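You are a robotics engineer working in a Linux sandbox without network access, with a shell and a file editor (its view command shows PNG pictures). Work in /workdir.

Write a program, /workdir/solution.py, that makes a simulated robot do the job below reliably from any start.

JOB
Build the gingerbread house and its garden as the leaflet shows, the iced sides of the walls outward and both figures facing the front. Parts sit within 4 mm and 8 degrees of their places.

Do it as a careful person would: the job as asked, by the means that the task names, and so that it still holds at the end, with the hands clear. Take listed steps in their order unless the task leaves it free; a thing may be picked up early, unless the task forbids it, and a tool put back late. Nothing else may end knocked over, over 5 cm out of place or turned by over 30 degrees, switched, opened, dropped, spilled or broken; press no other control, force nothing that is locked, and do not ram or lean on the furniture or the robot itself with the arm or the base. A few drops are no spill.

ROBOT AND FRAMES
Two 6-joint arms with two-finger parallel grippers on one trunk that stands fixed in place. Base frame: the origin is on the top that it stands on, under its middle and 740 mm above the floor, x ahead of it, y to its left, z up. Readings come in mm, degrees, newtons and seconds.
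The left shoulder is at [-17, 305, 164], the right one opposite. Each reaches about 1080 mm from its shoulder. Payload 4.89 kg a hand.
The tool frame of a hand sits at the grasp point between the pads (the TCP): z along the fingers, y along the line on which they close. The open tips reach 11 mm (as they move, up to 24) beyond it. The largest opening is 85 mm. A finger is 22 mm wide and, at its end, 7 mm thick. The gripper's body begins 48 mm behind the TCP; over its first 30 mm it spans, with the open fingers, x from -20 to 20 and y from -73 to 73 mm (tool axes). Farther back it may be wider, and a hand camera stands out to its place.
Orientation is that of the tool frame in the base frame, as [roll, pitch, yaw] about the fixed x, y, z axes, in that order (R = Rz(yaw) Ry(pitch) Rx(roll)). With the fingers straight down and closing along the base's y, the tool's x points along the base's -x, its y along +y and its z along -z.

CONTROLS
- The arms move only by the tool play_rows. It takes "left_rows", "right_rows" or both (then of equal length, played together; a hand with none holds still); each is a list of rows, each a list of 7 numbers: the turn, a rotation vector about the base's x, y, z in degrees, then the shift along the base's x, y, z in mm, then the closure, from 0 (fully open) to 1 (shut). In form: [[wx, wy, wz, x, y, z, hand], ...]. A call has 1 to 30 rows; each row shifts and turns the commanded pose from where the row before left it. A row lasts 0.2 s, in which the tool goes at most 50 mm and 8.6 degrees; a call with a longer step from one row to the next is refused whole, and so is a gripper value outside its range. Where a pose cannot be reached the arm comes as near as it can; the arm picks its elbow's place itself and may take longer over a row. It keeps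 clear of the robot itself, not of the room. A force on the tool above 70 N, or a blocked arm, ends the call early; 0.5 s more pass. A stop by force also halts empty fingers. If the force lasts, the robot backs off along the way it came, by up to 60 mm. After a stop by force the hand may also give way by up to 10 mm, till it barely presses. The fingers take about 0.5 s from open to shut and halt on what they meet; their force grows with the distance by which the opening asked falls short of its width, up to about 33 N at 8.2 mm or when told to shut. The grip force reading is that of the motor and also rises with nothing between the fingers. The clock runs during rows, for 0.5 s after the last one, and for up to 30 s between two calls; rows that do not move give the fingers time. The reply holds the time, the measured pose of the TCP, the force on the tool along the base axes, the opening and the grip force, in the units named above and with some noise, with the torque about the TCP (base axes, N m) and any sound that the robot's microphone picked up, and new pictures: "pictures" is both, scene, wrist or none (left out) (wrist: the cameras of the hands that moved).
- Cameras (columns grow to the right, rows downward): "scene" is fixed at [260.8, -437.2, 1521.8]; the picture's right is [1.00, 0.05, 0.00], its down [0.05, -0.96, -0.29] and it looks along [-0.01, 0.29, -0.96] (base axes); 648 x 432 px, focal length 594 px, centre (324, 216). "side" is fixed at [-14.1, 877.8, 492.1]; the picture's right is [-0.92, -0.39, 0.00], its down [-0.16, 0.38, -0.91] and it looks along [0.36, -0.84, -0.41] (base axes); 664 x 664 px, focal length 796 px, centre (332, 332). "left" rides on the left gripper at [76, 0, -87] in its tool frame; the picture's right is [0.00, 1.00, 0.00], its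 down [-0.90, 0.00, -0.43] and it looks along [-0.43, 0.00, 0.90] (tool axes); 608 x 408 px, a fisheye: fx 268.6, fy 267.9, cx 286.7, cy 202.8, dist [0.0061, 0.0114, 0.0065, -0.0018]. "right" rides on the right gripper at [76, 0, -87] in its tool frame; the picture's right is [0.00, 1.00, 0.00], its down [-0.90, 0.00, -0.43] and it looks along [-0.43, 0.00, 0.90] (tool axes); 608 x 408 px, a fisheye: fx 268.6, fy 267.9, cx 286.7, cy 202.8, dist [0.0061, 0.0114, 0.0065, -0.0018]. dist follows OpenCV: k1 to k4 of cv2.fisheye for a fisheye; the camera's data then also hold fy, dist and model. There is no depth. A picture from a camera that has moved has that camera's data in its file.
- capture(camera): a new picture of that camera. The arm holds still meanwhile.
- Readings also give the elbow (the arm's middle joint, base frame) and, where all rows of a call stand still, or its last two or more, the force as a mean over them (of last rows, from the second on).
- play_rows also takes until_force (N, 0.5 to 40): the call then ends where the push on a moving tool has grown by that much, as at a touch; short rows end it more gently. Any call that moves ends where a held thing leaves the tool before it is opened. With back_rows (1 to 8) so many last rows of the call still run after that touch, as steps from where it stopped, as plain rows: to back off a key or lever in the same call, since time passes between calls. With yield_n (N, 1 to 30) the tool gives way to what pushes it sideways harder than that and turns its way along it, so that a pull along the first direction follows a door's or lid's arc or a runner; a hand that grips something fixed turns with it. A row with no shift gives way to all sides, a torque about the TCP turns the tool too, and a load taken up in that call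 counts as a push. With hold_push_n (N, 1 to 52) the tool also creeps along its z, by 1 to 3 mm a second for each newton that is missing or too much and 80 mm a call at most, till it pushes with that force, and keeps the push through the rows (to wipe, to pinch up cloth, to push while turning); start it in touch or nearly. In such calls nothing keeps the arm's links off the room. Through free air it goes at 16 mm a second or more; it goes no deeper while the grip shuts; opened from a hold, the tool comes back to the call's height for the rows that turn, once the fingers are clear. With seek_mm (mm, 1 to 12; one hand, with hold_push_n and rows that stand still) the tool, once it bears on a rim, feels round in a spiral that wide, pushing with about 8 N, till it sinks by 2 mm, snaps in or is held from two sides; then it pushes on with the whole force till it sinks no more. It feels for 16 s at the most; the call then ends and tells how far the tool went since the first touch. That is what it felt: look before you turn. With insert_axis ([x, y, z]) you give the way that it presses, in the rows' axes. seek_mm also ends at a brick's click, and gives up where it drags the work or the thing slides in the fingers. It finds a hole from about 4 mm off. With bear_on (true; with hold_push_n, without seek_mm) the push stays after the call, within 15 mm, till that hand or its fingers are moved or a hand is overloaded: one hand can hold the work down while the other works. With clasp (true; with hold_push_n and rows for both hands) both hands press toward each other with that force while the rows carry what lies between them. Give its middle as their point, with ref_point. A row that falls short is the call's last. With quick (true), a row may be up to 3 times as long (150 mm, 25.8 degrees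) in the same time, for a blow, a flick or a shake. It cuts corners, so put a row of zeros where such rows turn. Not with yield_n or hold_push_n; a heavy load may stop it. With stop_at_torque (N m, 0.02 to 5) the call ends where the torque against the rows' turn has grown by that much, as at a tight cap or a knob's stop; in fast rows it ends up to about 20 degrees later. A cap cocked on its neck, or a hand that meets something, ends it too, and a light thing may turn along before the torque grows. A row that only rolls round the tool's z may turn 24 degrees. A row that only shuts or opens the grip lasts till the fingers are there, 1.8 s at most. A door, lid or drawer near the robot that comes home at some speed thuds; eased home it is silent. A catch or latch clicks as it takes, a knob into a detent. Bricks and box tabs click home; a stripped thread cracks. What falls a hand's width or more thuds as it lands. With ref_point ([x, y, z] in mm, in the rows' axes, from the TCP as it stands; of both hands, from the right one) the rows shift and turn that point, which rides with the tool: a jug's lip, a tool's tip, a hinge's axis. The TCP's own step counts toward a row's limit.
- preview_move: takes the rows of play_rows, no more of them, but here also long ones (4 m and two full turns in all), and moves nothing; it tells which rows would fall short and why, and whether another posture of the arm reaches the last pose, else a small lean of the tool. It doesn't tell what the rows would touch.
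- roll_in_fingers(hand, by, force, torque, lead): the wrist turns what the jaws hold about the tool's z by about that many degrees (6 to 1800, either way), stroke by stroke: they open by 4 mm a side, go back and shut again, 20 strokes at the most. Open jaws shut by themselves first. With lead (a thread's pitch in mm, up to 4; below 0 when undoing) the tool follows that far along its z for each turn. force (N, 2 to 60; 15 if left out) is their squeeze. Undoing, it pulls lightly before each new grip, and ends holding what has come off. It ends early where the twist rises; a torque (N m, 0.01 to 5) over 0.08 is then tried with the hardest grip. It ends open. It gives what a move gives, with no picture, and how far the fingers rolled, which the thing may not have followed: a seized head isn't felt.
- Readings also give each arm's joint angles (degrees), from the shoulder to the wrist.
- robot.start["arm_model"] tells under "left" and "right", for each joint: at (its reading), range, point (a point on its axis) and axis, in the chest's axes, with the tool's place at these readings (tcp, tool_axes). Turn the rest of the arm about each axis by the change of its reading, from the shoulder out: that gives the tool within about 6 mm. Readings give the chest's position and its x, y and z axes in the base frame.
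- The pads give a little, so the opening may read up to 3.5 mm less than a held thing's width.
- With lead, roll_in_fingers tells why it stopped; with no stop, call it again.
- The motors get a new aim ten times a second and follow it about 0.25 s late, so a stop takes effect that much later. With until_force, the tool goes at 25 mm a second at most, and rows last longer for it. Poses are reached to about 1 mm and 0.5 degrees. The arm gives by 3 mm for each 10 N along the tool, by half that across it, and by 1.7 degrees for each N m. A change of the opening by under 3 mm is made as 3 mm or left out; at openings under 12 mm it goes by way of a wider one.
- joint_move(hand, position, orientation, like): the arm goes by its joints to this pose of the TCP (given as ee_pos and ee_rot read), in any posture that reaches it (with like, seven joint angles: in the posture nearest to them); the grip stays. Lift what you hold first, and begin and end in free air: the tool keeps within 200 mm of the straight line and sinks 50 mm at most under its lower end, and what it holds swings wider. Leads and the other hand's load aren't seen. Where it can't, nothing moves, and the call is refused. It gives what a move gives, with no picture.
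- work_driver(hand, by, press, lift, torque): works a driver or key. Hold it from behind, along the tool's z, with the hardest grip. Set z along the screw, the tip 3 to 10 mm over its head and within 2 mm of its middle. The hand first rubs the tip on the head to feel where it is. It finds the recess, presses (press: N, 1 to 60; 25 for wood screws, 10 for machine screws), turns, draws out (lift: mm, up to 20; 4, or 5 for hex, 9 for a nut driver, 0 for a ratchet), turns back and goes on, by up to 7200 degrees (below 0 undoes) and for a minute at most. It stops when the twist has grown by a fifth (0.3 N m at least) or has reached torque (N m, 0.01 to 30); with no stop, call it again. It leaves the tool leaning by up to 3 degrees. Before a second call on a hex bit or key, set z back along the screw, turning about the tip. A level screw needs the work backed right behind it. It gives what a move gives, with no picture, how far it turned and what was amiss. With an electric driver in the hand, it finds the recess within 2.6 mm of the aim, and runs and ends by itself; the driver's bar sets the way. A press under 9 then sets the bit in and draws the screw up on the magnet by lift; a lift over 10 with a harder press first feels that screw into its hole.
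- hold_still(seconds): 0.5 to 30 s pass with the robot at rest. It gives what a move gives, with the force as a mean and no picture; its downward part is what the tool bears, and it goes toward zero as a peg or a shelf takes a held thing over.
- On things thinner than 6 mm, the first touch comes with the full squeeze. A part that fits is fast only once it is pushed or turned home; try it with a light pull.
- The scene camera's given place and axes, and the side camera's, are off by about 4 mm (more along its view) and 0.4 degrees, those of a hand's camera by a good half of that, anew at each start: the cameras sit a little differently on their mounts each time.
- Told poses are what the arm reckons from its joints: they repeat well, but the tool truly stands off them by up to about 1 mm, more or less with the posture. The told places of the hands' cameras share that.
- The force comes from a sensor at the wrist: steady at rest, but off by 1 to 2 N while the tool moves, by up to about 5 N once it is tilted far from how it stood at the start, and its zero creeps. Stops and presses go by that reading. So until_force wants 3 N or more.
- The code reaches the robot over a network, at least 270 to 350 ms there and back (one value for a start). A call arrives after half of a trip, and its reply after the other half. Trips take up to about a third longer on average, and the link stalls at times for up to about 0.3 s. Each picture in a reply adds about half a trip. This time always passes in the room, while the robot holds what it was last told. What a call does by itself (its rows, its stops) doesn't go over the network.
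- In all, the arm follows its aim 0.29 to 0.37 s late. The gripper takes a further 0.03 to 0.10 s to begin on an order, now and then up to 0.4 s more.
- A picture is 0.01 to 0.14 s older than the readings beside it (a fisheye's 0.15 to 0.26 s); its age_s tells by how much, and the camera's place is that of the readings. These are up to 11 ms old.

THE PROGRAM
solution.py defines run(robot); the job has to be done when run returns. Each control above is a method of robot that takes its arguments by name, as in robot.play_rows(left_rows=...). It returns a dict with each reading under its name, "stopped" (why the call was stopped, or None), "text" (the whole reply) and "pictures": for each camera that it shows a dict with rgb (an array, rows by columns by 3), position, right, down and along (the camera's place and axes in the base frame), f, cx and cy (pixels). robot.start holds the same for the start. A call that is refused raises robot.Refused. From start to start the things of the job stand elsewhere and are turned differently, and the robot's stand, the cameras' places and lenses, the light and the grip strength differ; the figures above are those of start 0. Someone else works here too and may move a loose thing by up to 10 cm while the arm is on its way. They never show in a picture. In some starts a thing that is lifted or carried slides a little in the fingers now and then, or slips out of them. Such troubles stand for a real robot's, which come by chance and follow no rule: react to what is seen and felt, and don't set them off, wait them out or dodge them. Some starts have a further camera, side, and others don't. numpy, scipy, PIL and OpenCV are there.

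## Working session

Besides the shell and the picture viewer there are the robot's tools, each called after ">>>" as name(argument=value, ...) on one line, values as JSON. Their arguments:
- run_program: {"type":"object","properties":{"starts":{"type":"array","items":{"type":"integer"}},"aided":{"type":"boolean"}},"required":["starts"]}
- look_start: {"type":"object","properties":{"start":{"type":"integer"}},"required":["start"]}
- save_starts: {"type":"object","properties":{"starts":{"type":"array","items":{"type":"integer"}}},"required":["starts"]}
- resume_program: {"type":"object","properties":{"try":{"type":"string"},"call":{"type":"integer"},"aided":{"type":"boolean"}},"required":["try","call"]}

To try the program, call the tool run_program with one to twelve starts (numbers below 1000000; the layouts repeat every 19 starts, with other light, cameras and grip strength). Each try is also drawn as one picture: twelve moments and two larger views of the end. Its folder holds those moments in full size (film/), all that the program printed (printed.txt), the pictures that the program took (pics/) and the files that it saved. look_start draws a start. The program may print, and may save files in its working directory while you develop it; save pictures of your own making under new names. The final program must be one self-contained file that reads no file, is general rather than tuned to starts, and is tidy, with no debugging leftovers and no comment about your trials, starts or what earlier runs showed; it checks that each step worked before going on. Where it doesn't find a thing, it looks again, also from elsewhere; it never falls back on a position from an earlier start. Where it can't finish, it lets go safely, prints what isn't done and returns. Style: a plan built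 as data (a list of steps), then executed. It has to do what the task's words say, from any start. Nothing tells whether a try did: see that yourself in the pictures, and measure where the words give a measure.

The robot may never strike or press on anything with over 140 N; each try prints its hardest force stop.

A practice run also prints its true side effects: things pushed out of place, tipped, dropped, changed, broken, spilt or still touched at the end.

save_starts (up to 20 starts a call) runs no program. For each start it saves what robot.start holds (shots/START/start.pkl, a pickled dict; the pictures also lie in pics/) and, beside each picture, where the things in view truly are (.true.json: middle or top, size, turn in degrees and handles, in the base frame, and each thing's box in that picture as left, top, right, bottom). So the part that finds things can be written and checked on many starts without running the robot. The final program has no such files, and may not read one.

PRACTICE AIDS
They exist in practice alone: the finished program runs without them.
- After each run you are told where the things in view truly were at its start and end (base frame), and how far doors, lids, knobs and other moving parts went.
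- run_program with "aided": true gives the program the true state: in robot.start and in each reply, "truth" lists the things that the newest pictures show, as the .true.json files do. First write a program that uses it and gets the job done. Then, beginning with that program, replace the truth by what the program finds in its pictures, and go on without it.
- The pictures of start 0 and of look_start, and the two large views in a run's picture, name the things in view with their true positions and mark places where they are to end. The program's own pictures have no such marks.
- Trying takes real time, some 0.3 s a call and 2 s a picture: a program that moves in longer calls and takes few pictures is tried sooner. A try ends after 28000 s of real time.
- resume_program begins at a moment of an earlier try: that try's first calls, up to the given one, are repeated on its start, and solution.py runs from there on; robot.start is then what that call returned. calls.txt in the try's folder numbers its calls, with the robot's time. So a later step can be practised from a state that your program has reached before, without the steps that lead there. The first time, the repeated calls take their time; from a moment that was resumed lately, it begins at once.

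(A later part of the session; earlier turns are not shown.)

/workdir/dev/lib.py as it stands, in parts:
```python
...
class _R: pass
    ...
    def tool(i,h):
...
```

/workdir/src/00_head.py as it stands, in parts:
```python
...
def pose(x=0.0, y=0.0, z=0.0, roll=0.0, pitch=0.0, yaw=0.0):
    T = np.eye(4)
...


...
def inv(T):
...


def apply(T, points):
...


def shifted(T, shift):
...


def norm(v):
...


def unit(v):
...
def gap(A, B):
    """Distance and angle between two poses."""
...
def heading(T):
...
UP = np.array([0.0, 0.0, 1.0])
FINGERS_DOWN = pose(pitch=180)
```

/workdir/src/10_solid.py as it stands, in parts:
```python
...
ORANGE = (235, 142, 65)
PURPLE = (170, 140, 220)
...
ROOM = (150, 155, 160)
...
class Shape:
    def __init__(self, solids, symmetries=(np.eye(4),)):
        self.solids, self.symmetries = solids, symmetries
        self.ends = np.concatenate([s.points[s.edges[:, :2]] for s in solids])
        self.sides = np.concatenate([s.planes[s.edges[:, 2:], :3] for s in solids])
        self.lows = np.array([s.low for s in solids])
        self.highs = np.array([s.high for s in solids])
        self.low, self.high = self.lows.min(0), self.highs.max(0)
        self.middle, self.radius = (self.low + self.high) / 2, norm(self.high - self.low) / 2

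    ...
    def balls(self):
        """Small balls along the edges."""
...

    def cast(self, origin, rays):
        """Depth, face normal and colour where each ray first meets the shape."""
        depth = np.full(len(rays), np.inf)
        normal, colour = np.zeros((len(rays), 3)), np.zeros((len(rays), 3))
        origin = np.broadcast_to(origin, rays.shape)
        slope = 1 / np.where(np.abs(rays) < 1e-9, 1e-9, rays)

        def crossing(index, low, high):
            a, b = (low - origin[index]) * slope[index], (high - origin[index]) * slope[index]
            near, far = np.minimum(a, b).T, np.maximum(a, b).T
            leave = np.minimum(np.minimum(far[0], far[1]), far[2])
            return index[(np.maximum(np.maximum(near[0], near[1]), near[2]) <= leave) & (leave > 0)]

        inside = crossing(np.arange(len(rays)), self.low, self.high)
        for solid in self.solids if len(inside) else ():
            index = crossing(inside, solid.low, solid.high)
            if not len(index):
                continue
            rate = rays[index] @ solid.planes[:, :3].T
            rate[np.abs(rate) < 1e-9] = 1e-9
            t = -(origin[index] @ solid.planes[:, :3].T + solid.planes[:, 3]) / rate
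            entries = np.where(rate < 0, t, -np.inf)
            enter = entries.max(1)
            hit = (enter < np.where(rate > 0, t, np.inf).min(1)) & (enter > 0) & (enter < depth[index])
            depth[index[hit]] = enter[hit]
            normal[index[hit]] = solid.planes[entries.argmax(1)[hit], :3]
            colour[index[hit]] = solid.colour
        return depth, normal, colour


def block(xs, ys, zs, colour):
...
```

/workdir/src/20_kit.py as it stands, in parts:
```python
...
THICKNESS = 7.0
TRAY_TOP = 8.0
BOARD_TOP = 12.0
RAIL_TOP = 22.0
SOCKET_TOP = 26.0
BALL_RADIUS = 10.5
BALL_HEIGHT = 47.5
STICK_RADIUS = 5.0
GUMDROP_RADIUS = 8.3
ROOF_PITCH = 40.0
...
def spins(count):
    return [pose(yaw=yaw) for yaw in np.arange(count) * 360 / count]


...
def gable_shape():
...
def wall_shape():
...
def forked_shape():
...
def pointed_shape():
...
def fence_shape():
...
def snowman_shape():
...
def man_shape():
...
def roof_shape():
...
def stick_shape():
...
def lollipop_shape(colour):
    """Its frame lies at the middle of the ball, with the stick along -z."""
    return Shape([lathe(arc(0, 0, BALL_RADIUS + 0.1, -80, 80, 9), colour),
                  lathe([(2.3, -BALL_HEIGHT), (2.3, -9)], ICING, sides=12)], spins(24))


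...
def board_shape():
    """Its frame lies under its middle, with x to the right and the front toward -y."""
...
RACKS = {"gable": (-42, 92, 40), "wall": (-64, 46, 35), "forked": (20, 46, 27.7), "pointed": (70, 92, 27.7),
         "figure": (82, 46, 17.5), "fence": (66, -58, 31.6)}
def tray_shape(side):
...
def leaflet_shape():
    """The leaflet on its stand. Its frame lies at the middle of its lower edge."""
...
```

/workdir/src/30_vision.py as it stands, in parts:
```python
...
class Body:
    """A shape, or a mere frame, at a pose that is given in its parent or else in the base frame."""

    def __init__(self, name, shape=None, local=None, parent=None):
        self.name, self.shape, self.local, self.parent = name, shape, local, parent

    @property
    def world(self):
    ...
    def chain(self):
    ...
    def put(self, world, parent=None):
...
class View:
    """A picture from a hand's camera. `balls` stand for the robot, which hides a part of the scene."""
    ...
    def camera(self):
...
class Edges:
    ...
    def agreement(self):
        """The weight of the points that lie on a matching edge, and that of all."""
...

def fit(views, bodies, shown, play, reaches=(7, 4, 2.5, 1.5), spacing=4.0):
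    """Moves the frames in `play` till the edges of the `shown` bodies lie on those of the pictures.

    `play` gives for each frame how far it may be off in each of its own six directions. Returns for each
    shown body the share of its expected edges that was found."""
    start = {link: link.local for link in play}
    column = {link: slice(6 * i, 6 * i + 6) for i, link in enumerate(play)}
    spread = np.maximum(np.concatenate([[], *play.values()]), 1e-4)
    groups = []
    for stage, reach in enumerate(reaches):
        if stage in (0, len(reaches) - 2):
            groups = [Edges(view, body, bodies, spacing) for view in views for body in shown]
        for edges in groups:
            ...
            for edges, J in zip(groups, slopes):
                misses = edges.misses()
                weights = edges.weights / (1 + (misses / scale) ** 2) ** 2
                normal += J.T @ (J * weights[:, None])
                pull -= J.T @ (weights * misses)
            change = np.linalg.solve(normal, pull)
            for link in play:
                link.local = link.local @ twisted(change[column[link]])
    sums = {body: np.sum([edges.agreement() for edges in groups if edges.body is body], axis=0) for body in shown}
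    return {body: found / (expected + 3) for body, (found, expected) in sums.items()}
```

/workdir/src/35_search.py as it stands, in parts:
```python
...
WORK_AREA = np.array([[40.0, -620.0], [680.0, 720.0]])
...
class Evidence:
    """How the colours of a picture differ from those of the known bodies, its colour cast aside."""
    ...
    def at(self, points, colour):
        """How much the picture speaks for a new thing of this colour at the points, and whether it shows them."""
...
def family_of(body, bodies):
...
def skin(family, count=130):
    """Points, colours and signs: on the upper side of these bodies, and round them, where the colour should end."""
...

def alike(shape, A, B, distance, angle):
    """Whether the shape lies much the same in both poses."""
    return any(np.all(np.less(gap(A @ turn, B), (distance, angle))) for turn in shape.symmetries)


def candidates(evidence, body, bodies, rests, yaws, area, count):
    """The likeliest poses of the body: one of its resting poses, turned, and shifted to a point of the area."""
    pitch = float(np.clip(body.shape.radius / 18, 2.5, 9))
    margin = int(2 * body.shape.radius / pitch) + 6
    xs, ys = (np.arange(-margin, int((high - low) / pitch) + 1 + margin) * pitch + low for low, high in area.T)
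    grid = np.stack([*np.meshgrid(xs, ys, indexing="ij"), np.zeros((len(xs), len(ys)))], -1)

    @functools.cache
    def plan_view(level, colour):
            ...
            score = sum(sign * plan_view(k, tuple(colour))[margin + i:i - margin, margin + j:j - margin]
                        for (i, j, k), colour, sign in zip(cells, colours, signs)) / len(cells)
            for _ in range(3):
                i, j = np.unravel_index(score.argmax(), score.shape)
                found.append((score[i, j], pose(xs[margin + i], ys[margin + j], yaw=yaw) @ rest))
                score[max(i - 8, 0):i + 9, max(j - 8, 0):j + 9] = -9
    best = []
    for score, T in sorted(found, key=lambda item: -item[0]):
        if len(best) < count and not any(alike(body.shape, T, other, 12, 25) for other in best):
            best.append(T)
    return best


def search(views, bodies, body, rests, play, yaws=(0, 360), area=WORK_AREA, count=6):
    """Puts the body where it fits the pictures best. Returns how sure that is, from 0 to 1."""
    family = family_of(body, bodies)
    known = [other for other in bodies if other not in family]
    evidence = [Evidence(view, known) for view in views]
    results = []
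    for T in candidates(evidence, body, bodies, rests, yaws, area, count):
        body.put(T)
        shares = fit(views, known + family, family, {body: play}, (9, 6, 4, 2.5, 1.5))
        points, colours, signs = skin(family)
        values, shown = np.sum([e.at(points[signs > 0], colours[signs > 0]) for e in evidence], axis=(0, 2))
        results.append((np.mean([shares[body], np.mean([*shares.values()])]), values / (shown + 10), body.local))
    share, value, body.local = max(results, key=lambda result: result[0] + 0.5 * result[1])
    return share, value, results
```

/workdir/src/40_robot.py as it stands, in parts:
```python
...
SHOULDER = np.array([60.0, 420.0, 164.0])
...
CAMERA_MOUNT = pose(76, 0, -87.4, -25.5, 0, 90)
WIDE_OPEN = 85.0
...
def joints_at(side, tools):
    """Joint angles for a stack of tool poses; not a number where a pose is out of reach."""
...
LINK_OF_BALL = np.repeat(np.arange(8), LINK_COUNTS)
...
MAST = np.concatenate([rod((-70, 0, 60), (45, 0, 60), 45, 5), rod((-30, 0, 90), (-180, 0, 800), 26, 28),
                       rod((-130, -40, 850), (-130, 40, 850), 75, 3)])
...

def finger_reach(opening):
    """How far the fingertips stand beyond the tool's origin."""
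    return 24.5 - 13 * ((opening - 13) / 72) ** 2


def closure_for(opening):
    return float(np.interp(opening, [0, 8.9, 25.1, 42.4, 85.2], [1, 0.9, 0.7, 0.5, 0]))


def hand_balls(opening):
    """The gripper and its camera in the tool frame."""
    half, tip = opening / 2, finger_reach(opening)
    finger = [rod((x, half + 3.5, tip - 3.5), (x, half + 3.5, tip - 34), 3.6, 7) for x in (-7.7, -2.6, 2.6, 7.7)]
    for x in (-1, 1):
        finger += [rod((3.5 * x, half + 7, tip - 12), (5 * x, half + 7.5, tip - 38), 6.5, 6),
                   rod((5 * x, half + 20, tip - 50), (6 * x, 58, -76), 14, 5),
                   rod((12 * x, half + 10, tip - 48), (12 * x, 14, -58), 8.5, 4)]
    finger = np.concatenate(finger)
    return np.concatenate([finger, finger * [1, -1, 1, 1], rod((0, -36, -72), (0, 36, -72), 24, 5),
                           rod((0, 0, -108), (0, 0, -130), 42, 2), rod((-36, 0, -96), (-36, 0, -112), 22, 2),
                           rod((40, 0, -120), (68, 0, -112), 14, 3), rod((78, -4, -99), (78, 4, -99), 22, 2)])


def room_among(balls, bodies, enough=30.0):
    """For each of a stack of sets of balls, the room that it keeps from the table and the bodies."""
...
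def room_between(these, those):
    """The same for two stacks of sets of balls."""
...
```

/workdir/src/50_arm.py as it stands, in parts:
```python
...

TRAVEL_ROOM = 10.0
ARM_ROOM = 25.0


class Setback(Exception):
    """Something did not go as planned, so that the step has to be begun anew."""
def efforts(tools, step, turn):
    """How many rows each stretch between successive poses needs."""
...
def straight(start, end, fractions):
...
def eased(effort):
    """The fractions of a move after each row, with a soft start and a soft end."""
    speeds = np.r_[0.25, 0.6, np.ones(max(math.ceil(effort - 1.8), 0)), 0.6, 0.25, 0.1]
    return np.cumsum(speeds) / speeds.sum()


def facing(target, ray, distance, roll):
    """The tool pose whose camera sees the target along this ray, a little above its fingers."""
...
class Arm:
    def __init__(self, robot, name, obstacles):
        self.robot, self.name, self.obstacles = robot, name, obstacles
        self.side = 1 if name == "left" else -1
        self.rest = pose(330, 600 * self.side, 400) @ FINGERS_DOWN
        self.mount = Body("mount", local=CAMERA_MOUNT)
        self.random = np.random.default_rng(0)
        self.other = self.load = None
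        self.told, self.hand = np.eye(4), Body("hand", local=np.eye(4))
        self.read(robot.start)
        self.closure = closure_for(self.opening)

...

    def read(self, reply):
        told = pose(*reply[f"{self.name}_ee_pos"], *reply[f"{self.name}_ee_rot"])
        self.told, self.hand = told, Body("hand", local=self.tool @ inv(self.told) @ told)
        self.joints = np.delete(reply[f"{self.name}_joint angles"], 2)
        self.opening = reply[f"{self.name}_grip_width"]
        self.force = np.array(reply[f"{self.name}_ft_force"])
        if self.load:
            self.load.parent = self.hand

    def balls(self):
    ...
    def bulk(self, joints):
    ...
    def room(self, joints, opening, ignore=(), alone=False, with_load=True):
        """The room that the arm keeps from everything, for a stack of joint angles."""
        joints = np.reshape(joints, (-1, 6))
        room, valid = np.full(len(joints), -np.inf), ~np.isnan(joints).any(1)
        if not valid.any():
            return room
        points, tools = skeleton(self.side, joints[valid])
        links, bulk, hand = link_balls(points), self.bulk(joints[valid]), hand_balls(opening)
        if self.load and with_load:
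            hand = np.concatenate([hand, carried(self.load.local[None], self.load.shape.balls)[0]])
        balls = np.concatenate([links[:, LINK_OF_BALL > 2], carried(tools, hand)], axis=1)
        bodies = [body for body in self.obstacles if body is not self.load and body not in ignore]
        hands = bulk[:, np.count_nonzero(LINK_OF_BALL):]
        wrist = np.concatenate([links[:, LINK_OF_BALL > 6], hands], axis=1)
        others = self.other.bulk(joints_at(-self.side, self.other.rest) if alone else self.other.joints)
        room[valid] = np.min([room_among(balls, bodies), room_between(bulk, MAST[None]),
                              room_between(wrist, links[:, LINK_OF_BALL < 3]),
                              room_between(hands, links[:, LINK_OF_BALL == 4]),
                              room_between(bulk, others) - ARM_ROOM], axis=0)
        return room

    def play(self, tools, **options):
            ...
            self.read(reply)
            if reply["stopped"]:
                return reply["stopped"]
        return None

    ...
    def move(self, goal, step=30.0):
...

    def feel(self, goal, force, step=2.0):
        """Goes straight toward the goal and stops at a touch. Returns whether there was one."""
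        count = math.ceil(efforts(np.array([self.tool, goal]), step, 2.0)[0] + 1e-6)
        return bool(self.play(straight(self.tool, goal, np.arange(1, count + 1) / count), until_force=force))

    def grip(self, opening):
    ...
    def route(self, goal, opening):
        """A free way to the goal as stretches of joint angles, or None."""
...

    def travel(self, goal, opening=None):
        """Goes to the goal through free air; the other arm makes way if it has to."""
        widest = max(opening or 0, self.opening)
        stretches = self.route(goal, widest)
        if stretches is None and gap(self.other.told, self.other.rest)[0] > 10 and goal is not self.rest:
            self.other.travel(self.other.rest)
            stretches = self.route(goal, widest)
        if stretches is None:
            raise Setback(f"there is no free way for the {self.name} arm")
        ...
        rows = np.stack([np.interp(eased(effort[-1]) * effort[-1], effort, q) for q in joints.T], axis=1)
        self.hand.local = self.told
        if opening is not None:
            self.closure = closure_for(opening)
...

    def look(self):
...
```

```bash
cd /workdir && cat > src/25_plan.py <<'E'
# ----------------------------------------------------------------------------
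# The kinds of parts, and the plan that the leaflet shows
# ----------------------------------------------------------------------------


def finger_reach(opening):
    """How far the fingertips stand beyond the tool's origin."""
    return 24.5 - 13 * ((opening - 13) / 72) ** 2


@dataclass(frozen=True, eq=False)
class Grasp:
    """A tool pose in the part's frame, the width between the pads, and how much it is disliked."""
    tool: np.ndarray
    width: float
    cost: float


def pinches(width, depth, spots, tilts, arounds=(0,), offsets=(0,)):
    """Grasps from the part's top. The pads meet it at one of the (x, z) spots, `depth` behind their tips."""
    return [Grasp(pose(x, 0, z, pitch=tilt, yaw=around) @ pose(yaw=flip) @ FINGERS_DOWN
                  @ pose(offset, 0, depth - finger_reach(width)), width, 0.4 * rank + abs(offset) / 10)
            for rank, (x, z) in enumerate(spots)
            for tilt, around, flip, offset in itertools.product(tilts, arounds, (0, 180), offsets)]


@dataclass(frozen=True, eq=False)
class Kind:
    name: str
    shape: Shape
    grasps: list
    rests: list  # the poses in which it can rest on the table
    play: tuple  # how far it may be off where it rests
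    slide: tuple  # how far it may be off in the fingers
    looks: int = 1  # from how many sides the other hand has to see it before it is set down


def flat_kind(name, shape, *spots):
    rests = [pose(), pose(z=THICKNESS / 2, roll=90), pose(z=THICKNESS / 2, roll=-90)]
    grasps = pinches(THICKNESS, 9, spots, np.arange(-36, 37, 12))
    return Kind(name, shape, grasps, rests, (3, 2, 1, 1.5, 1.5, 3), (6, 0.5, 4, 0.8, 5, 0.8))


def lollipop_kind(name, colour):
    grasps = pinches(2 * BALL_RADIUS, 6, [(0, 0)], np.arange(0, 81, 10), np.arange(0, 360, 15), (0, -4, 4))
    rests = [pose(z=BALL_RADIUS + 2, roll=86), pose(z=BALL_HEIGHT)]
    return Kind(name, lollipop_shape(colour), grasps, rests, (4, 4, 4, 7, 7, 0), (2, 2, 2, 8, 8, 0), looks=2)


GABLE = flat_kind("gable", gable_shape(), (0, 87), (0, 93))
WALL = flat_kind("wall", wall_shape(), (0, 45), (0, 49))
FORKED = flat_kind("forked tree half", forked_shape(), (0, 47), (0, 51))
POINTED = flat_kind("pointed tree half", pointed_shape(), (0, 71), (0, 72))
MAN = flat_kind("gingerbread man", man_shape(), (0, 54), (0, 58))
SNOWMAN = flat_kind("snowman", snowman_shape(), (0, 54), (0, 59))
FENCE = flat_kind("fence", fence_shape(), (0, 26), (0, 30))
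ROOF = Kind("roof panel", roof_shape(),
            pinches(2 * GUMDROP_RADIUS, 4, [(0, 14), (0, 16)], (0, 12), np.arange(0, 360, 30)),
            [pose()], (4, 4, 2, 1.5, 1.5, 4), (2, 2, 2, 4, 4, 5))
STICK = Kind("candy stick", stick_shape(), pinches(2 * STICK_RADIUS, 3, [(0, 0), (15, 0), (-15, 0)], (0, -6, 6)),
             [pose(z=STICK_RADIUS)], (4, 4, 2, 0, 2, 4), (5, 0.7, 1.5, 0, 5, 1))
ORANGE_LOLLIPOP = lollipop_kind("orange lollipop", ORANGE)
PURPLE_LOLLIPOP = lollipop_kind("purple lollipop", PURPLE)


@dataclass(frozen=True, eq=False)
class Step:
    name: str
    kind: Kind
    place: np.ndarray  # the part's pose on the board
    way: tuple  # the points that it passes on its way in, relative to that place; it is let go at the last


def slotted(name, kind, x, y, yaw=0, drop=RAIL_TOP - BOARD_TOP, height=0):
    """A step in which the part goes straight down, the last `drop` mm of it between other things."""
    return Step(name, kind, pose(x, y, BOARD_TOP + height, yaw=yaw), ((0, 0, drop + 6), (0, 0, -0.5)))


def roofing(name, yaw):
    """A step in which a panel is laid on the gables a little too far up, and then drawn down to their hooks."""
    notch = pose(0, 36, BOARD_TOP, yaw=yaw) @ pose(58.4, 0, 55, pitch=ROOF_PITCH)
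    return Step(name, ROOF, notch @ pose(-37.5, yaw=90), ((0, 2.5, 13), (0, 2.5, 1.2), (0, 0.7, 0.2)))


PLAN = [
    slotted("back gable", GABLE, 0, 84.5, yaw=180),
    slotted("front gable", GABLE, 0, -12.5),
    slotted("left wall", WALL, -46.5, 36, yaw=-90, drop=68),
    slotted("right wall", WALL, 46.5, 36, yaw=90, drop=68),
    roofing("left roof panel", 180),
    roofing("right roof panel", 0),
    Step("candy stick", STICK, pose(0, 36, 122, yaw=90), ((0, 0, 12), (0, 0, 3.5))),
    slotted("left forked tree half", FORKED, -108, 52, yaw=-90),
    slotted("right forked tree half", FORKED, 108, 52, yaw=90),
    slotted("left pointed tree half", POINTED, -108, 52, drop=60),
    slotted("right pointed tree half", POINTED, 108, 52, drop=60),
    slotted("gingerbread man", MAN, -34, -58),
    slotted("snowman", SNOWMAN, 40, -58),
    slotted("orange lollipop", ORANGE_LOLLIPOP, -108, -34, drop=SOCKET_TOP - BOARD_TOP, height=BALL_HEIGHT),
    slotted("purple lollipop", PURPLE_LOLLIPOP, 108, -34, drop=SOCKET_TOP - BOARD_TOP, height=BALL_HEIGHT),
    slotted("left fence", FENCE, -96, -90),
    slotted("right fence", FENCE, 96, -90),
]


E
python3 - <<'E'
p='/workdir/src/40_robot.py'; s=open(p).read()
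a=s.index('def finger_reach'); b=s.index('def closure_for'); s=s[:a]+s[b:]
s=s.replace("def hand_balls(opening):","@functools.lru_cache(maxsize=32)\ndef hand_balls(opening):")
open(p,'w').write(s)

p='/workdir/src/20_kit.py'; s=open(p).read()
s=s.replace("    return [pose(yaw=yaw) for yaw in np.arange(count) * 360 / count]","    return np.array([pose(yaw=yaw) for yaw in np.arange(count) * 360 / count])")
s=s.replace("spins(24))","spins(72))")
open(p,'w').write(s)

p='/workdir/src/10_solid.py'; s=open(p).read()
s=s.replace("symmetries=(np.eye(4),)","symmetries=np.eye(4)[None]")
s=s.replace('''    def cast(self, origin, rays):''','''    def alike(self, A, B, distance, angle):
        """Whether the shape lies much the same in both poses."""
        traces = np.einsum("sij,ij->s", (A @ self.symmetries)[:, :3, :3], B[:3, :3])
        return (norm(apply(A, self.middle) - apply(B, self.middle)) < distance
                and traces.max() > 1 + 2 * math.cos(math.radians(angle)))

    def cast(self, origin, rays):''')
open(p,'w').write(s)

p='/workdir/src/30_vision.py'; s=open(p).read()
s=s.replace('''    def __init__(self, name, shape=None, local=None, parent=None):
        self.name, self.shape, self.local, self.parent = name, shape, local, parent
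''','''    def __init__(self, name, shape=None, local=None, parent=None, kind=None):
        self.name, self.shape, self.local, self.parent, self.kind = name, shape, local, parent, kind
''')
s=s.replace('''def fit(views''','''@dataclass(frozen=True)
class Match:
    """How many of a body's edge points were found in the pictures, and how many were expected."""
    found: float
    expected: float

    @property
    def share(self):
        return self.found / (self.expected + 3)

    @property
    def good(self):
        return self.share > 0.5

    @property
    def missing(self):
        return self.expected > 15 and self.share < 0.4


def fit(views''')
s=s.replace('''    `play` gives for each frame how far it may be off in each of its own six directions. Returns for each
    shown body the share of its expected edges that was found."""''','''    `play` gives for each frame how far it may be off in each of its own six directions. Returns a match
    for each shown body."""''')
a=s.index('    sums = {body'); s=s[:a]+'''    return {body: Match(*np.sum([edges.agreement() for edges in groups if edges.body is body], axis=0)) for body in shown}


'''
open(p,'w').write(s)

p='/workdir/src/35_search.py'; s=open(p).read()
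a=s.index('def alike'); b=s.index('def candidates'); s=s[:a]+s[b:]
s=s.replace("alike(body.shape, T, other, 12, 25)","body.shape.alike(T, other, 12, 25)")
a=s.index('def search(')
s=s[:a]+'''def search(views, bodies, body, rests, play, yaws=(0, 360), area=WORK_AREA, count=6):
    """Puts the body where it fits the pictures best, if it fits well anywhere. Returns whether it does."""
    family = family_of(body, bodies)
    known = [other for other in bodies if other not in family]
    evidence = [Evidence(view, known) for view in views]
    before = body.local, body.parent

    def tried(T):
        body.put(T)
        match = fit(views, known + family, family, {body: play}, (9, 6, 4, 2.5, 1.5))[body]
        points, colours, signs = skin(family)
        values, shown = np.sum([e.at(points[signs > 0], colours[signs > 0]) for e in evidence], axis=(0, 2))
        return match.share + 0.7 * values / (shown + 10), body.local

    results = sorted(map(tried, candidates(evidence, body, bodies, rests, yaws, area, count)), key=lambda r: -r[0])
    score, T = max([results[0], *(tried(T) for _, T in results[:2])], key=lambda result: result[0])
    body.local, body.parent = (T, None) if score > 0.6 else before
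    return score > 0.6


'''
open(p,'w').write(s)

p='/workdir/src/50_arm.py'; s=open(p).read()
s=s.replace("TRAVEL_ROOM = 10.0\nARM_ROOM = 25.0\n","TRAVEL_ROOM = 12.0\nSELF_ROOM = 18.0\nARM_ROOM = 30.0\n")
s=s.replace("0.6, 0.25, 0.1]","0.6, 0.25, 0.08, 0]")
s=s.replace('''        room[valid] = np.min([room_among(balls, bodies), room_between(bulk, MAST[None]),
                              room_between(wrist, links[:, LINK_OF_BALL < 3]),
                              room_between(hands, links[:, LINK_OF_BALL == 4]),
                              room_between(bulk, others) - ARM_ROOM], axis=0)
''','''        own = np.min([room_between(bulk, MAST[None]), room_between(wrist, links[:, LINK_OF_BALL < 3]),
                      room_between(hands, links[:, LINK_OF_BALL == 4])], axis=0)
        room[valid] = np.min([room_among(balls, bodies), own - SELF_ROOM, room_between(bulk, others) - ARM_ROOM], axis=0)
''')
s=s.replace('''    def read(self, reply):
        told = pose(*reply[f"{self.name}_ee_pos"], *reply[f"{self.name}_ee_rot"])
        self.told, self.hand = told, Body("hand", local=self.tool @ inv(self.told) @ told)
        self.joints = np.delete(reply[f"{self.name}_joint angles"], 2)
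        self.opening = reply[f"{self.name}_grip_width"]
        self.force = np.array(reply[f"{self.name}_ft_force"])
        if self.load:
            self.load.parent = self.hand
''','''    def assume(self, tool):
        """Gives the hand a new frame, so that earlier pictures keep theirs."""
        self.hand = Body("hand", local=tool)
        if self.load:
            self.load.parent = self.hand

    def read(self, reply):
        told = pose(*reply[f"{self.name}_ee_pos"], *reply[f"{self.name}_ee_rot"])
        self.assume(self.tool @ inv(self.told) @ told)
        self.told = told
        self.joints = np.delete(reply[f"{self.name}_joint angles"], 2)
        self.opening = reply[f"{self.name}_grip_width"]

    def holds(self):
        return self.load is not None and -4.5 < self.opening - self.grasp.width < 2.5
''')
s=s.replace("self.other = self.load = None","self.other = self.load = self.grasp = None")
s=s.replace('''            if reply["stopped"]:
''','''            if self.load and not self.holds():
                raise Setback(f"the {self.load.name} has slipped out of the fingers")
            if reply["stopped"]:
''')
s=s.replace("        self.hand.local = self.told\n","        self.assume(self.told)\n")
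s=s.replace('''    def feel(self, goal, force, step=2.0):
        """Goes straight toward the goal and stops at a touch. Returns whether there was one."""
        count = math.ceil(efforts(np.array([self.tool, goal]), step, 2.0)[0] + 1e-6)
        return bool(self.play(straight(self.tool, goal, np.arange(1, count + 1) / count), until_force=force))
''','''    def feel(self, goals, force=5.0, step=2.5):
        """Goes slowly through the goals and stops at a touch. Returns by how much it fell short of the last."""
        corners = np.array([self.tool, *goals])
        counts = np.ceil(efforts(corners, step, 2.0) + 1e-6)
        tools = [straight(a, b, np.arange(1, count + 1) / count) for a, b, count in zip(corners, goals, counts)]
        self.play(np.concatenate(tools), until_force=force)
        return gap(self.tool, goals[-1])[0]
''')
s=s.replace('''    def travel(self, goal, opening=None):
        """Goes to the goal through free air; the other arm makes way if it has to."""
        widest = max(opening or 0, self.opening)
        stretches = self.route(goal, widest)
        if stretches is None and gap(self.other.told, self.other.rest)[0] > 10 and goal is not self.rest:
            self.other.travel(self.other.rest)
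            stretches = self.route(goal, widest)
''','''    def room_to_other(self, joints, other_joints):
        return room_between(self.bulk(joints), self.other.bulk(other_joints).reshape(1, -1, 4)) - ARM_ROOM

    def claim(self, tools):
        """Sends the other arm off if it is in the way of these poses."""
        if not self.room_to_other(joints_at(self.side, tools), self.other.joints).min() > TRAVEL_ROOM:
            self.other.travel(self.other.rest, insist=False)

    def travel(self, goal, opening=None, insist=True):
        """Goes to the goal through free air. With `insist`, the other arm makes way if it has to."""
        widest = max(opening or 0, self.opening)
        stretches = self.route(goal, widest)
        if stretches is None and insist:
            self.other.travel(self.other.rest, insist=False)
            stretches = self.route(goal, widest)
''')
open(p,'w').write(s)
E
cat > src/60_scene.py <<'E'
# ----------------------------------------------------------------------------
# The scene: what stands where, and how it is found
# ----------------------------------------------------------------------------

HAND_SLOP = (0.35, 0.35, 0.35, 0.08, 0.08, 0.08)
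MOUNT_PLAY = (3, 3, 3, 0.2, 0.2, 0.2)
LEVEL_PLAY = (10, 10, 0, 0, 0, 5)
NUDGE = (1.5, 1.5, 0.1, 0.03, 0.03, 0.6)
SURVEY_HEIGHT = 480.0
SURVEY_SPOTS = [(280, 430, 0), (280, -230, 0), (380, 0, 180), (380, 190, 180)]


def ray_from(azimuth, elevation):
    return -pose(pitch=-elevation, yaw=azimuth)[:3, 0]


SIGHT_RAYS = np.array([ray_from(a, e) for e in (22, 33, 45, 58, 72) for a in range(0, 360, 15)])
VANTAGES = [(index, distance, roll) for index in range(len(SIGHT_RAYS))
            for distance in (185, 235, 300) for roll in (0, -45, 45, -90, 90, -135, 135, 180)]
VANTAGE_TOOLS = np.array([facing(np.zeros(3), SIGHT_RAYS[index], distance, roll) for index, distance, roll in VANTAGES])


def part_of(kind, local=None, parent=None):
    return Body(kind.name, kind.shape, local, parent, kind)


class Scene:
    def __init__(self, robot):
        self.bodies = []
        self.arms = left, right = Arm(robot, "left", self.bodies), Arm(robot, "right", self.bodies)
        left.other, right.other = right, left
        self.random = np.random.default_rng(0)
        self.board = Body("board", board_shape())
        self.leaflet = Body("leaflet", leaflet_shape())
        self.trays = {side: Body("tray", tray_shape(side)) for side in (-1, 1)}
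        self.parts = []
        for side, tray in self.trays.items():
            racked = {"gable": GABLE, "wall": WALL, "forked": FORKED, "pointed": POINTED, "fence": FENCE,
                      "figure": SNOWMAN if side > 0 else MAN}
            self.parts += [part_of(racked[name], pose(side * x, y, TRAY_TOP), tray) for name, (x, y, _) in RACKS.items()]
        self.parts += map(part_of, (ROOF, ROOF, STICK, ORANGE_LOLLIPOP, PURPLE_LOLLIPOP))

    def measure(self, views, play, also=(), reaches=(7, 4, 2.5, 1.5)):
        """Fits the bodies in `play`, and the hands with them; the bodies in `also` serve as landmarks."""
        hands = {frame: HAND_SLOP for frame in [*(view.hand for view in views), *(arm.hand for arm in self.arms)]}
        return fit(views, self.bodies, [*play, *also], {**hands, **play}, reaches)

    def overview(self, spread=0.0):
        """Pictures of the whole table from above, taken by the hands that are empty."""
        views = []
        for x, y, roll in SURVEY_SPOTS:
            target = self.random.normal([x, y, 0], [spread, spread, 0])
            ray = unit(self.random.normal(-UP, spread / 300))
            for arm in sorted(self.arms, key=lambda arm: arm.side * (100 - y)):
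                goal = facing(target, ray, SURVEY_HEIGHT - spread, roll)
                if not arm.load and arm.room(joints_at(arm.side, goal), WIDE_OPEN, alone=True)[0] > 0:
                    arm.travel(goal, WIDE_OPEN)
                    views.append(arm.look())
                    break
        return views

    def seek(self, views, body):
        """Searches the pictures for the body: first where such a thing is likeliest, then everywhere."""
        area, facing_robot = WORK_AREA.copy(), (-132, -47)
        if body.kind:
            rests = [shifted(rest, level * UP) for rest in body.kind.rests for level in (0, TRAY_TOP + 1)]
            return search(views, self.bodies, body, rests, np.multiply(body.kind.play, 1.5))
        if body is self.leaflet:
            area[0, 0] = 300
        elif body is not self.board:
            area[int(body is self.trays[1]), 1] = self.board.world[1, 3]
        likeliest = [] if body is self.board else [(facing_robot, area)]
        return any(search(views, self.bodies, body, [pose()], LEVEL_PLAY, *where)
                   for where in [*likeliest, ((0, 360), WORK_AREA)])

    def survey(self, views):
        """Brings all that isn't in a hand up to date from these pictures. Returns what they don't show."""
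        lost = []
        held = [arm.load for arm in self.arms]
        for body in [self.board, *self.trays.values(), self.leaflet, *self.parts]:
            if body in held or body.chain()[-1] in lost:
                continue
            if body in self.bodies:
                before = body.local
                play = np.multiply(body.kind.play, 0.5) if body.kind else np.multiply(NUDGE, 3)
                if not fit(views, self.bodies, [body], {body: play})[body].missing:
                    body.local = before if body.parent else body.local
                    continue
                body.local = before
            newcomers = [other for other in family_of(body, self.parts) if other not in self.bodies]
            self.bodies += newcomers
            if not self.seek(views, body):
                lost.append(body)
                self.bodies[:] = [other for other in self.bodies if other not in newcomers]
                if body is self.board:
                    break
            elif body is self.board:
                mounts = {arm.mount: MOUNT_PLAY for arm in self.arms if arm.mount.local is CAMERA_MOUNT}
                fit(views, self.bodies, [body], {body: np.multiply(NUDGE, 2), **mounts})
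        return lost

    def take_stock(self):
        """Looks the table over, from new places as long as something is not found."""
        unknown = Body("unknown", Shape([block((100, 800), (-700, 700), (0, 275), ROOM)]), pose())
        for attempt in range(4):
            self.bodies += [] if self.leaflet in self.bodies else [unknown]
            views = self.overview(spread=min(30 * attempt, 50))
            self.bodies[:] = [body for body in self.bodies if body is not unknown]
            lost = self.survey(views)
            if not lost:
                return views
        raise Setback("not found: " + ", ".join(body.name for body in lost))

    def calibrate(self, views):
        """Finds how the cameras sit on the hands, from close pictures of the board."""
        corners = apply(self.board.world, list(itertools.product((-110, 0, 110), (-80, 0, 80), [RAIL_TOP + 2])))
        for arm in self.arms:
            arm.other.travel(arm.other.rest)
            eyes = []
            for _ in range(3):
                views.append(self.watch(arm, corners, eyes))
                eyes.append(views[-1].camera[:3, 3])
        for _ in range(2):
            things = {body: np.multiply(NUDGE, 2) for body in (self.board, *self.trays.values())}
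            hands = {view.hand: HAND_SLOP for view in views}
            fit(views, self.bodies, things, {**things, **hands, **{arm.mount: MOUNT_PLAY for arm in self.arms}})

    def sight(self, points, eyes, blockers, subject):
        """How much each of the sight rays tells of the points, besides what is seen from the given eyes."""
        middle = points.mean(0)
        toward = unit(middle - 230 * SIGHT_RAYS[:, None] - points).reshape(-1, 3)
        origins = np.tile(points, (len(SIGHT_RAYS), 1)) + 5 * toward
        along = toward @ blockers[:, :3].T - (toward * origins).sum(1)[:, None]
        beside = (blockers[:, :3] ** 2).sum(1) - 2 * origins @ blockers[:, :3].T + (origins ** 2).sum(1)[:, None] - along ** 2
        clear = ~((along > 0) & (along < 200) & (beside < blockers[:, 3] ** 2)).any(1)
        for body in self.bodies:
            if body is not subject:
                clear &= body.shape.cast(apply(inv(body.world), origins), toward @ body.world[:3, :3])[0] > 230
        worth = []
        for ray, seen in zip(SIGHT_RAYS, clear.reshape(len(SIGHT_RAYS), -1)):
            offsets = np.cross(points - middle, ray) * seen[:, None]
            spread = np.linalg.svd(offsets, compute_uv=False) @ [1, 2, 0] * math.sqrt(seen.mean())
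            worth.append(spread * min([0.8, *(norm(np.cross(ray, unit(middle - eye))) for eye in eyes)]))
        return np.array(worth) / (max(worth) + 1e-9)

    def watch(self, arm, points, eyes=(), subject=None, busy=None):
        """Takes a picture of the points from a good side, clear of the poses that the other hand is `busy` in."""
        tools = VANTAGE_TOOLS.copy()
        tools[:, :3, 3] += points.mean(0)
        joints = joints_at(arm.side, tools)
        index, distance, _ = np.array(VANTAGES).T
        score = self.sight(points, eyes, arm.other.balls(), subject)[index] * (185 / distance) ** 0.7
        score *= 1 - np.abs(joints - arm.joints).max(1) / 1200
        order = np.argsort(-score)[:np.count_nonzero(score > 0)]
        others = np.vstack([arm.other.joints, *(() if busy is None else joints_at(arm.other.side, busy))])
        tries = 0
        for batch in np.array_split(order, len(order) // 80 + 1):
            batch = batch[arm.room_to_other(joints[batch], others[~np.isnan(others[:, 0])]) > TRAVEL_ROOM]
            for choice in batch[arm.room(joints[batch], WIDE_OPEN) > TRAVEL_ROOM + 4][:2]:
                tries += 1
                if tries <= 8 and arm.route(tools[choice], WIDE_OPEN):
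                    arm.travel(tools[choice], WIDE_OPEN, insist=False)
                    return arm.look()
        raise Setback(f"the {arm.name} hand finds no place to look from")


E
cat > src/70_work.py <<'E'
# ----------------------------------------------------------------------------
# The work: choosing a grasp, picking a part up and setting it down
# ----------------------------------------------------------------------------

FAR, NEAR = 90.0, 36.0
LIFT = 45.0
PICK_GAP, RELEASE_GAP = 16.0, 9.0
LEAST_ROOM = 0.8


def backed(tools, distance):
    return tools @ pose(z=-distance)


def raised(tools, height):
    return pose(z=height) @ tools


def tilt_of(tools):
    return np.degrees(np.arccos(np.clip(-tools[..., 2, 2], -1, 1)))


def pick_stroke(tools):
    """The poses that a pick passes through, as a stack of stacks."""
    return np.array([tools, *(backed(tools, d) for d in (12, NEAR, FAR)), raised(tools, 15), raised(tools, LIFT)])


def place_stroke(step, board, holds):
    """The same for setting down. `holds` are tool poses relative to the part at its place."""
    way = [board.world @ step.place @ pose(*point) @ holds for point in step.way]
    midway = (way[0] + way[-1]) / 2
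    return np.array([way[-1], midway, way[0], raised(way[0], LIFT), *(backed(way[-1], d) for d in (15, LIFT))])


class Builder(Scene):
    def __init__(self, robot):
        super().__init__(robot)
        self.placed = {}

    def stroke_cost(self, arm, stroke, opening, ignore=()):
        """How much each of the strokes is disliked for its tilt and for want of room; infinite where it won't do."""
        joints = joints_at(arm.side, stroke).reshape(len(stroke), -1, 6)
        room = np.where(np.abs(joints - joints[0]).max((0, 2)) < 60, np.inf, -np.inf)
        for stage in joints:
            hopeful = np.flatnonzero(room > LEAST_ROOM)
            for batch in np.array_split(hopeful, len(hopeful) // 200 + 1):
                room[batch] = np.minimum(room[batch], arm.room(stage[batch], opening, ignore, alone=True, with_load=False))
        cost = (tilt_of(stroke[0]) / 45) ** 2 + 3 / np.clip(room, LEAST_ROOM, 8)
        return np.where(room > LEAST_ROOM, cost + norm(stroke[0, :, :2, 3] - SHOULDER[:2] * [1, arm.side]) / 600, np.inf)

    def best_turn(self, arm, step, part, grasp):
        """The cost and the best of the like ways to turn the part at its place, if it is held so."""
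        turns = step.kind.shape.symmetries[::len(step.kind.shape.symmetries) // 24 or 1]
        costs = self.stroke_cost(arm, place_stroke(step, self.board, turns @ grasp.tool), grasp.width + RELEASE_GAP, [part])
        costs[1:] += 0.3 if len(turns) == 2 else 0
        return costs.min(), turns[costs.argmin()]

    def choose(self, step, shuffle):
        """The arm, the part and the grasp that suit the step best."""
        picks = []
        for part, arm in itertools.product(self.parts, self.arms):
            if part.kind is step.kind and part not in self.placed.values():
                grasps = step.kind.grasps
                stroke = pick_stroke(part.world @ np.array([grasp.tool for grasp in grasps]))
                costs = self.stroke_cost(arm, stroke, grasps[0].width + PICK_GAP)
                costs += [grasp.cost + self.random.uniform(0, shuffle) for grasp in grasps]
                costs += norm(part.world[:3, 3] - apply(self.board.world, step.place[:3, 3])) / 600
                picks += [(cost, arm, part, grasp) for cost, grasp in zip(costs, grasps) if cost < np.inf]
        options = [(cost + self.best_turn(arm, step, part, grasp)[0], arm, part, grasp)
                   for cost, arm, part, grasp in sorted(picks, key=lambda pick: pick[0])[:60]]
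        cost, *choice = min(options, key=lambda option: option[0], default=[np.inf])
        if cost == np.inf:
            raise Setback(f"there is no way to bring the {step.kind.name} to its place")
        return choice

    def pick(self, arm, part, grasp):
        arm.claim(pick_stroke(part.world @ grasp.tool))
        arm.travel(backed(part.world @ grasp.tool, FAR), grasp.width + PICK_GAP)
        ground = {body: NUDGE for body in (self.board, *self.trays.values())
                  if norm(body.world[:2, 3] - part.world[:2, 3]) < 220}
        views = []
        for distance in (NEAR, NEAR):
            views.append(arm.look())
            before = part.world
            match = self.measure(views, {**ground, part: part.kind.play})[part]
            if not match.good or gap(before, part.world)[0] > 10:
                raise Setback(f"the {part.name} is not where it was")
            arm.move(backed(part.world @ grasp.tool, distance))
        if arm.feel([part.world @ grasp.tool], step=4) > 2:
            raise Setback(f"the fingers met something on their way to the {part.name}")
        arm.grip(0)
        arm.load, arm.grasp = part, grasp
        part.put(part.world, arm.hand)
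        part.local[1, 3] = inv(grasp.tool)[1, 3]
        if not arm.holds():
            raise Setback(f"the fingers did not get hold of the {part.name}")
        arm.move(raised(arm.tool, LIFT), step=15)

    def check_load(self, arm, views):
        """Measures how the held part sits in the fingers and over the board."""
        part = arm.load
        landmarks = [other for other in self.placed.values() if norm(other.world[:3, 3] - part.world[:3, 3]) < 130]
        matches = self.measure(views, {self.board: NUDGE, part: part.kind.slide}, landmarks, (10, 6, 4, 2.5, 1.5))
        if not matches[self.board].good:
            raise Setback("the board is not where it was")
        if not matches[part].good:
            raise Setback(f"the {part.name} does not sit in the fingers as it did")

    def set_down(self, arm, step):
        part, observer = arm.load, arm.other
        cost, turn = self.best_turn(arm, step, part, Grasp(inv(part.local), arm.grasp.width, 0))

        def tool_for(point):
            return self.board.world @ step.place @ pose(*point) @ turn @ inv(part.local)

        stroke = place_stroke(step, self.board, turn @ inv(part.local))
        arm.claim(stroke)
        arm.travel(raised(tool_for(step.way[0]), LIFT))
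        arm.move(raised(tool_for(step.way[0]), 15))
        outline = part.shape.balls[::len(part.shape.balls) // 25 + 1, :3]
        points = np.concatenate([apply(tool_for(point) @ part.local, outline) for point in (step.way[0], step.way[-1])])
        views = [arm.look()]
        for _ in range(step.kind.looks):
            views.append(self.watch(observer, points, [view.camera[:3, 3] for view in views], part, stroke))
        self.check_load(arm, views)
        for _ in range(3):
            arm.move(tool_for(step.way[0]), step=10)
            self.check_load(arm, [arm.look(), observer.look()])
            distance, angle = gap(arm.tool, tool_for(step.way[0]))
            if distance > 1.5 or angle > 1.5:
                continue
            arm.move(tool_for(step.way[0]), step=10)
            arm.feel([tool_for(point) for point in step.way[1:]])
            self.check_load(arm, [arm.look(), observer.look()])
            if part.shape.alike(part.world, self.board.world @ step.place @ pose(*step.way[-1]), 2.2, 3):
                break
            arm.move(shifted(arm.tool, tool_for(step.way[0])[:3, 3] - tool_for(step.way[-1])[:3, 3]), step=10)
        else:
            raise Setback(f"the {part.name} does not go into its place")
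        self.let_go(arm)
        part.put(self.board.world @ step.place @ turn, self.board)
        arm.move(backed(arm.tool, LIFT), step=15)
        match = self.measure([arm.look(), observer.look()], {self.board: NUDGE, part: part.kind.play})[part]
        if not match.good or not part.shape.alike(part.local, step.place, 3, 6):
            raise Setback(f"the {part.name} did not stay in its place")
        self.placed[step] = part

    def let_go(self, arm):
        arm.load.put(arm.load.world)
        arm.load = None
        arm.grip(arm.grasp.width + RELEASE_GAP)

    def carry_out(self, step, attempt):
        arm = next((arm for arm in self.arms if arm.load), None)
        if arm is None:
            arm, part, grasp = self.choose(step, shuffle=0.7 * attempt)
            self.pick(arm, part, grasp)
        self.set_down(arm, step)

    def recover(self):
        for arm in self.arms:
            if arm.load and not arm.holds():
                self.let_go(arm)
            if arm.room(arm.joints, arm.opening)[0] < TRAVEL_ROOM:
                arm.move(raised(arm.tool, LIFT) if arm.load else backed(arm.tool, LIFT), step=15)
        self.take_stock()


def run(robot):
    builder = Builder(robot)
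    for arm in builder.arms:
        arm.move(raised(arm.tool, max(380 - arm.tool[2, 3], 0)))
    builder.calibrate(builder.take_stock())
    for step in PLAN:
        for attempt in range(3):
            try:
                builder.carry_out(step, attempt)
                break
            except Setback as setback:
                print(f"{step.name}: {setback}")
                builder.recover()
    for arm in builder.arms:
        arm.travel(arm.rest)
E
cat > dev/fake.py <<'E'
# planning-only test: true world = stored survey, vision stubbed
exec(open('/workdir/dev/lib.py').read())
class Fake:
    class Refused(Exception): pass
    def __init__(s,n):
        s.start=pickle.load(open(f'/workdir/shots/{n}/start.pkl','rb')); s.r=dict(s.start); s.T={h:pose(*s.r[h+'_ee_pos'],*s.r[h+'_ee_rot']) for h in('left','right')}; s.rows=0; s.width=7
    def play_rows(s,**kw):
        for h,sd in (('left',1),('right',-1)):
            for row in kw.get(h+'_rows',[]):
                assert norm(row[:3])<8.6 and norm(row[3:6])<50,row
                s.T[h][:3,:3]=Rotation.from_rotvec(row[:3],degrees=True).as_matrix()@s.T[h][:3,:3]; s.T[h][:3,3]+=row[3:6]; s.rows+=1
                s.r[h+'_grip_width']=s.width if row[6]==1 else float(np.interp(row[6],[0,.5,.7,.9,1],[85.2,42.4,25.1,8.9,0]))
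            s.r[h+'_ee_pos']=s.T[h][:3,3].copy(); s.r[h+'_ee_rot']=Rotation.from_matrix(s.T[h][:3,:3]).as_euler('xyz',degrees=True); s.r[h+'_joint angles']=np.insert(joints_at(sd,s.T[h])[0],2,0)
        s.rows+=4
        return {**s.r,'stopped':None}
    def capture(s,camera): return s.start
def fit(views,bodies,shown,play,*a,**k): return {b:Match(90,100) for b in shown}
View.depth_of=lambda s,b:None
def fake_survey(self,views):
    if self.board in self.bodies: return []
    S=pickle.load(open(f'/workdir/tmp/surv{N}.pkl','rb')); g=lambda n:[T for m,T in S if m==n]
    self.board.local,=g('board'); self.leaflet.local,=g('leaflet'); self.trays[1].local,self.trays[-1].local=g('tray')
    for p,T in zip(self.parts[-5:],g('roof')+g('stick')+g('lolli')):
        p.local=T
        if p.kind is ROOF: p.local=pose(*T[:2,3],8,yaw=heading(T))
        if p.kind is STICK: p.local=pose(*T[:2,3],13.7,yaw=heading(T))
    self.bodies+=[self.board,self.leaflet,*self.trays.values(),*self.parts]; return []
Scene.survey=fake_survey
_pick=Builder.pick; _set=Builder.set_down; _watch=Scene.watch
def pick(self,arm,part,grasp):
    F.width=grasp.width; T=part.world@grasp.tool; OUT.append(f'{part.name[:4]}:{arm.name[0].upper()}{tilt_of(T):.0f}'); _pick(self,arm,part,grasp)
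def watch(self,arm,points,*a,**k):
    v=_watch(self,arm,points,*a,**k); d=v.camera[:3,3]-points.mean(0)
    if VERB: OUT.append(f'(d{norm(d):.0f} e{np.degrees(np.arcsin(d[2]/norm(d))):.0f})')
    return v
Builder.pick=pick; Scene.watch=watch
if __name__=='__main__':
  VERB='-v' in sys.argv
  for N in [int(a) for a in sys.argv[1:] if a!='-v']:
    F=Fake(N); OUT=[]; t=time.time()
    try: run(F)
    except Setback as e: print('FAILED',e)
    print(N,f'sim {F.rows*.2:.0f}s cpu {time.time()-t:.0f}',*OUT,flush=True)
E
export OMP_NUM_THREADS=1; timeout 500 python3 dev/fake.py 0 -v
```

```text
right pointed tree half: there is no free way for the left arm
orange lollipop: there is no way to bring the orange lollipop to its place
orange lollipop: there is no way to bring the orange lollipop to its place
orange lollipop: there is no way to bring the orange lollipop to its place
purple lollipop: there is no way to bring the purple lollipop to its place
purple lollipop: there is no way to bring the purple lollipop to its place
purple lollipop: there is no way to bring the purple lollipop to its place
0 sim 938s cpu 23 (d185 e72) (d185 e58) (d185 e45) (d185 e72) (d185 e58) (d185 e45) gabl:L0 (d300 e22) gabl:R0 (d300 e45) wall:L0 (d300 e33) wall:R0 (d300 e45) roof:L12 (d300 e33) roof:R12 (d300 e33) cand:R0 (d235 e33) fork:L0 (d300 e45) fork:R0 (d235 e45) poin:L0 (d300 e22) poin:R0 (d235 e22) ging:L24 (d235 e22) snow:R12 (d300 e22) fenc:R24 (d300 e33) fenc:L36 (d300 e22)
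```

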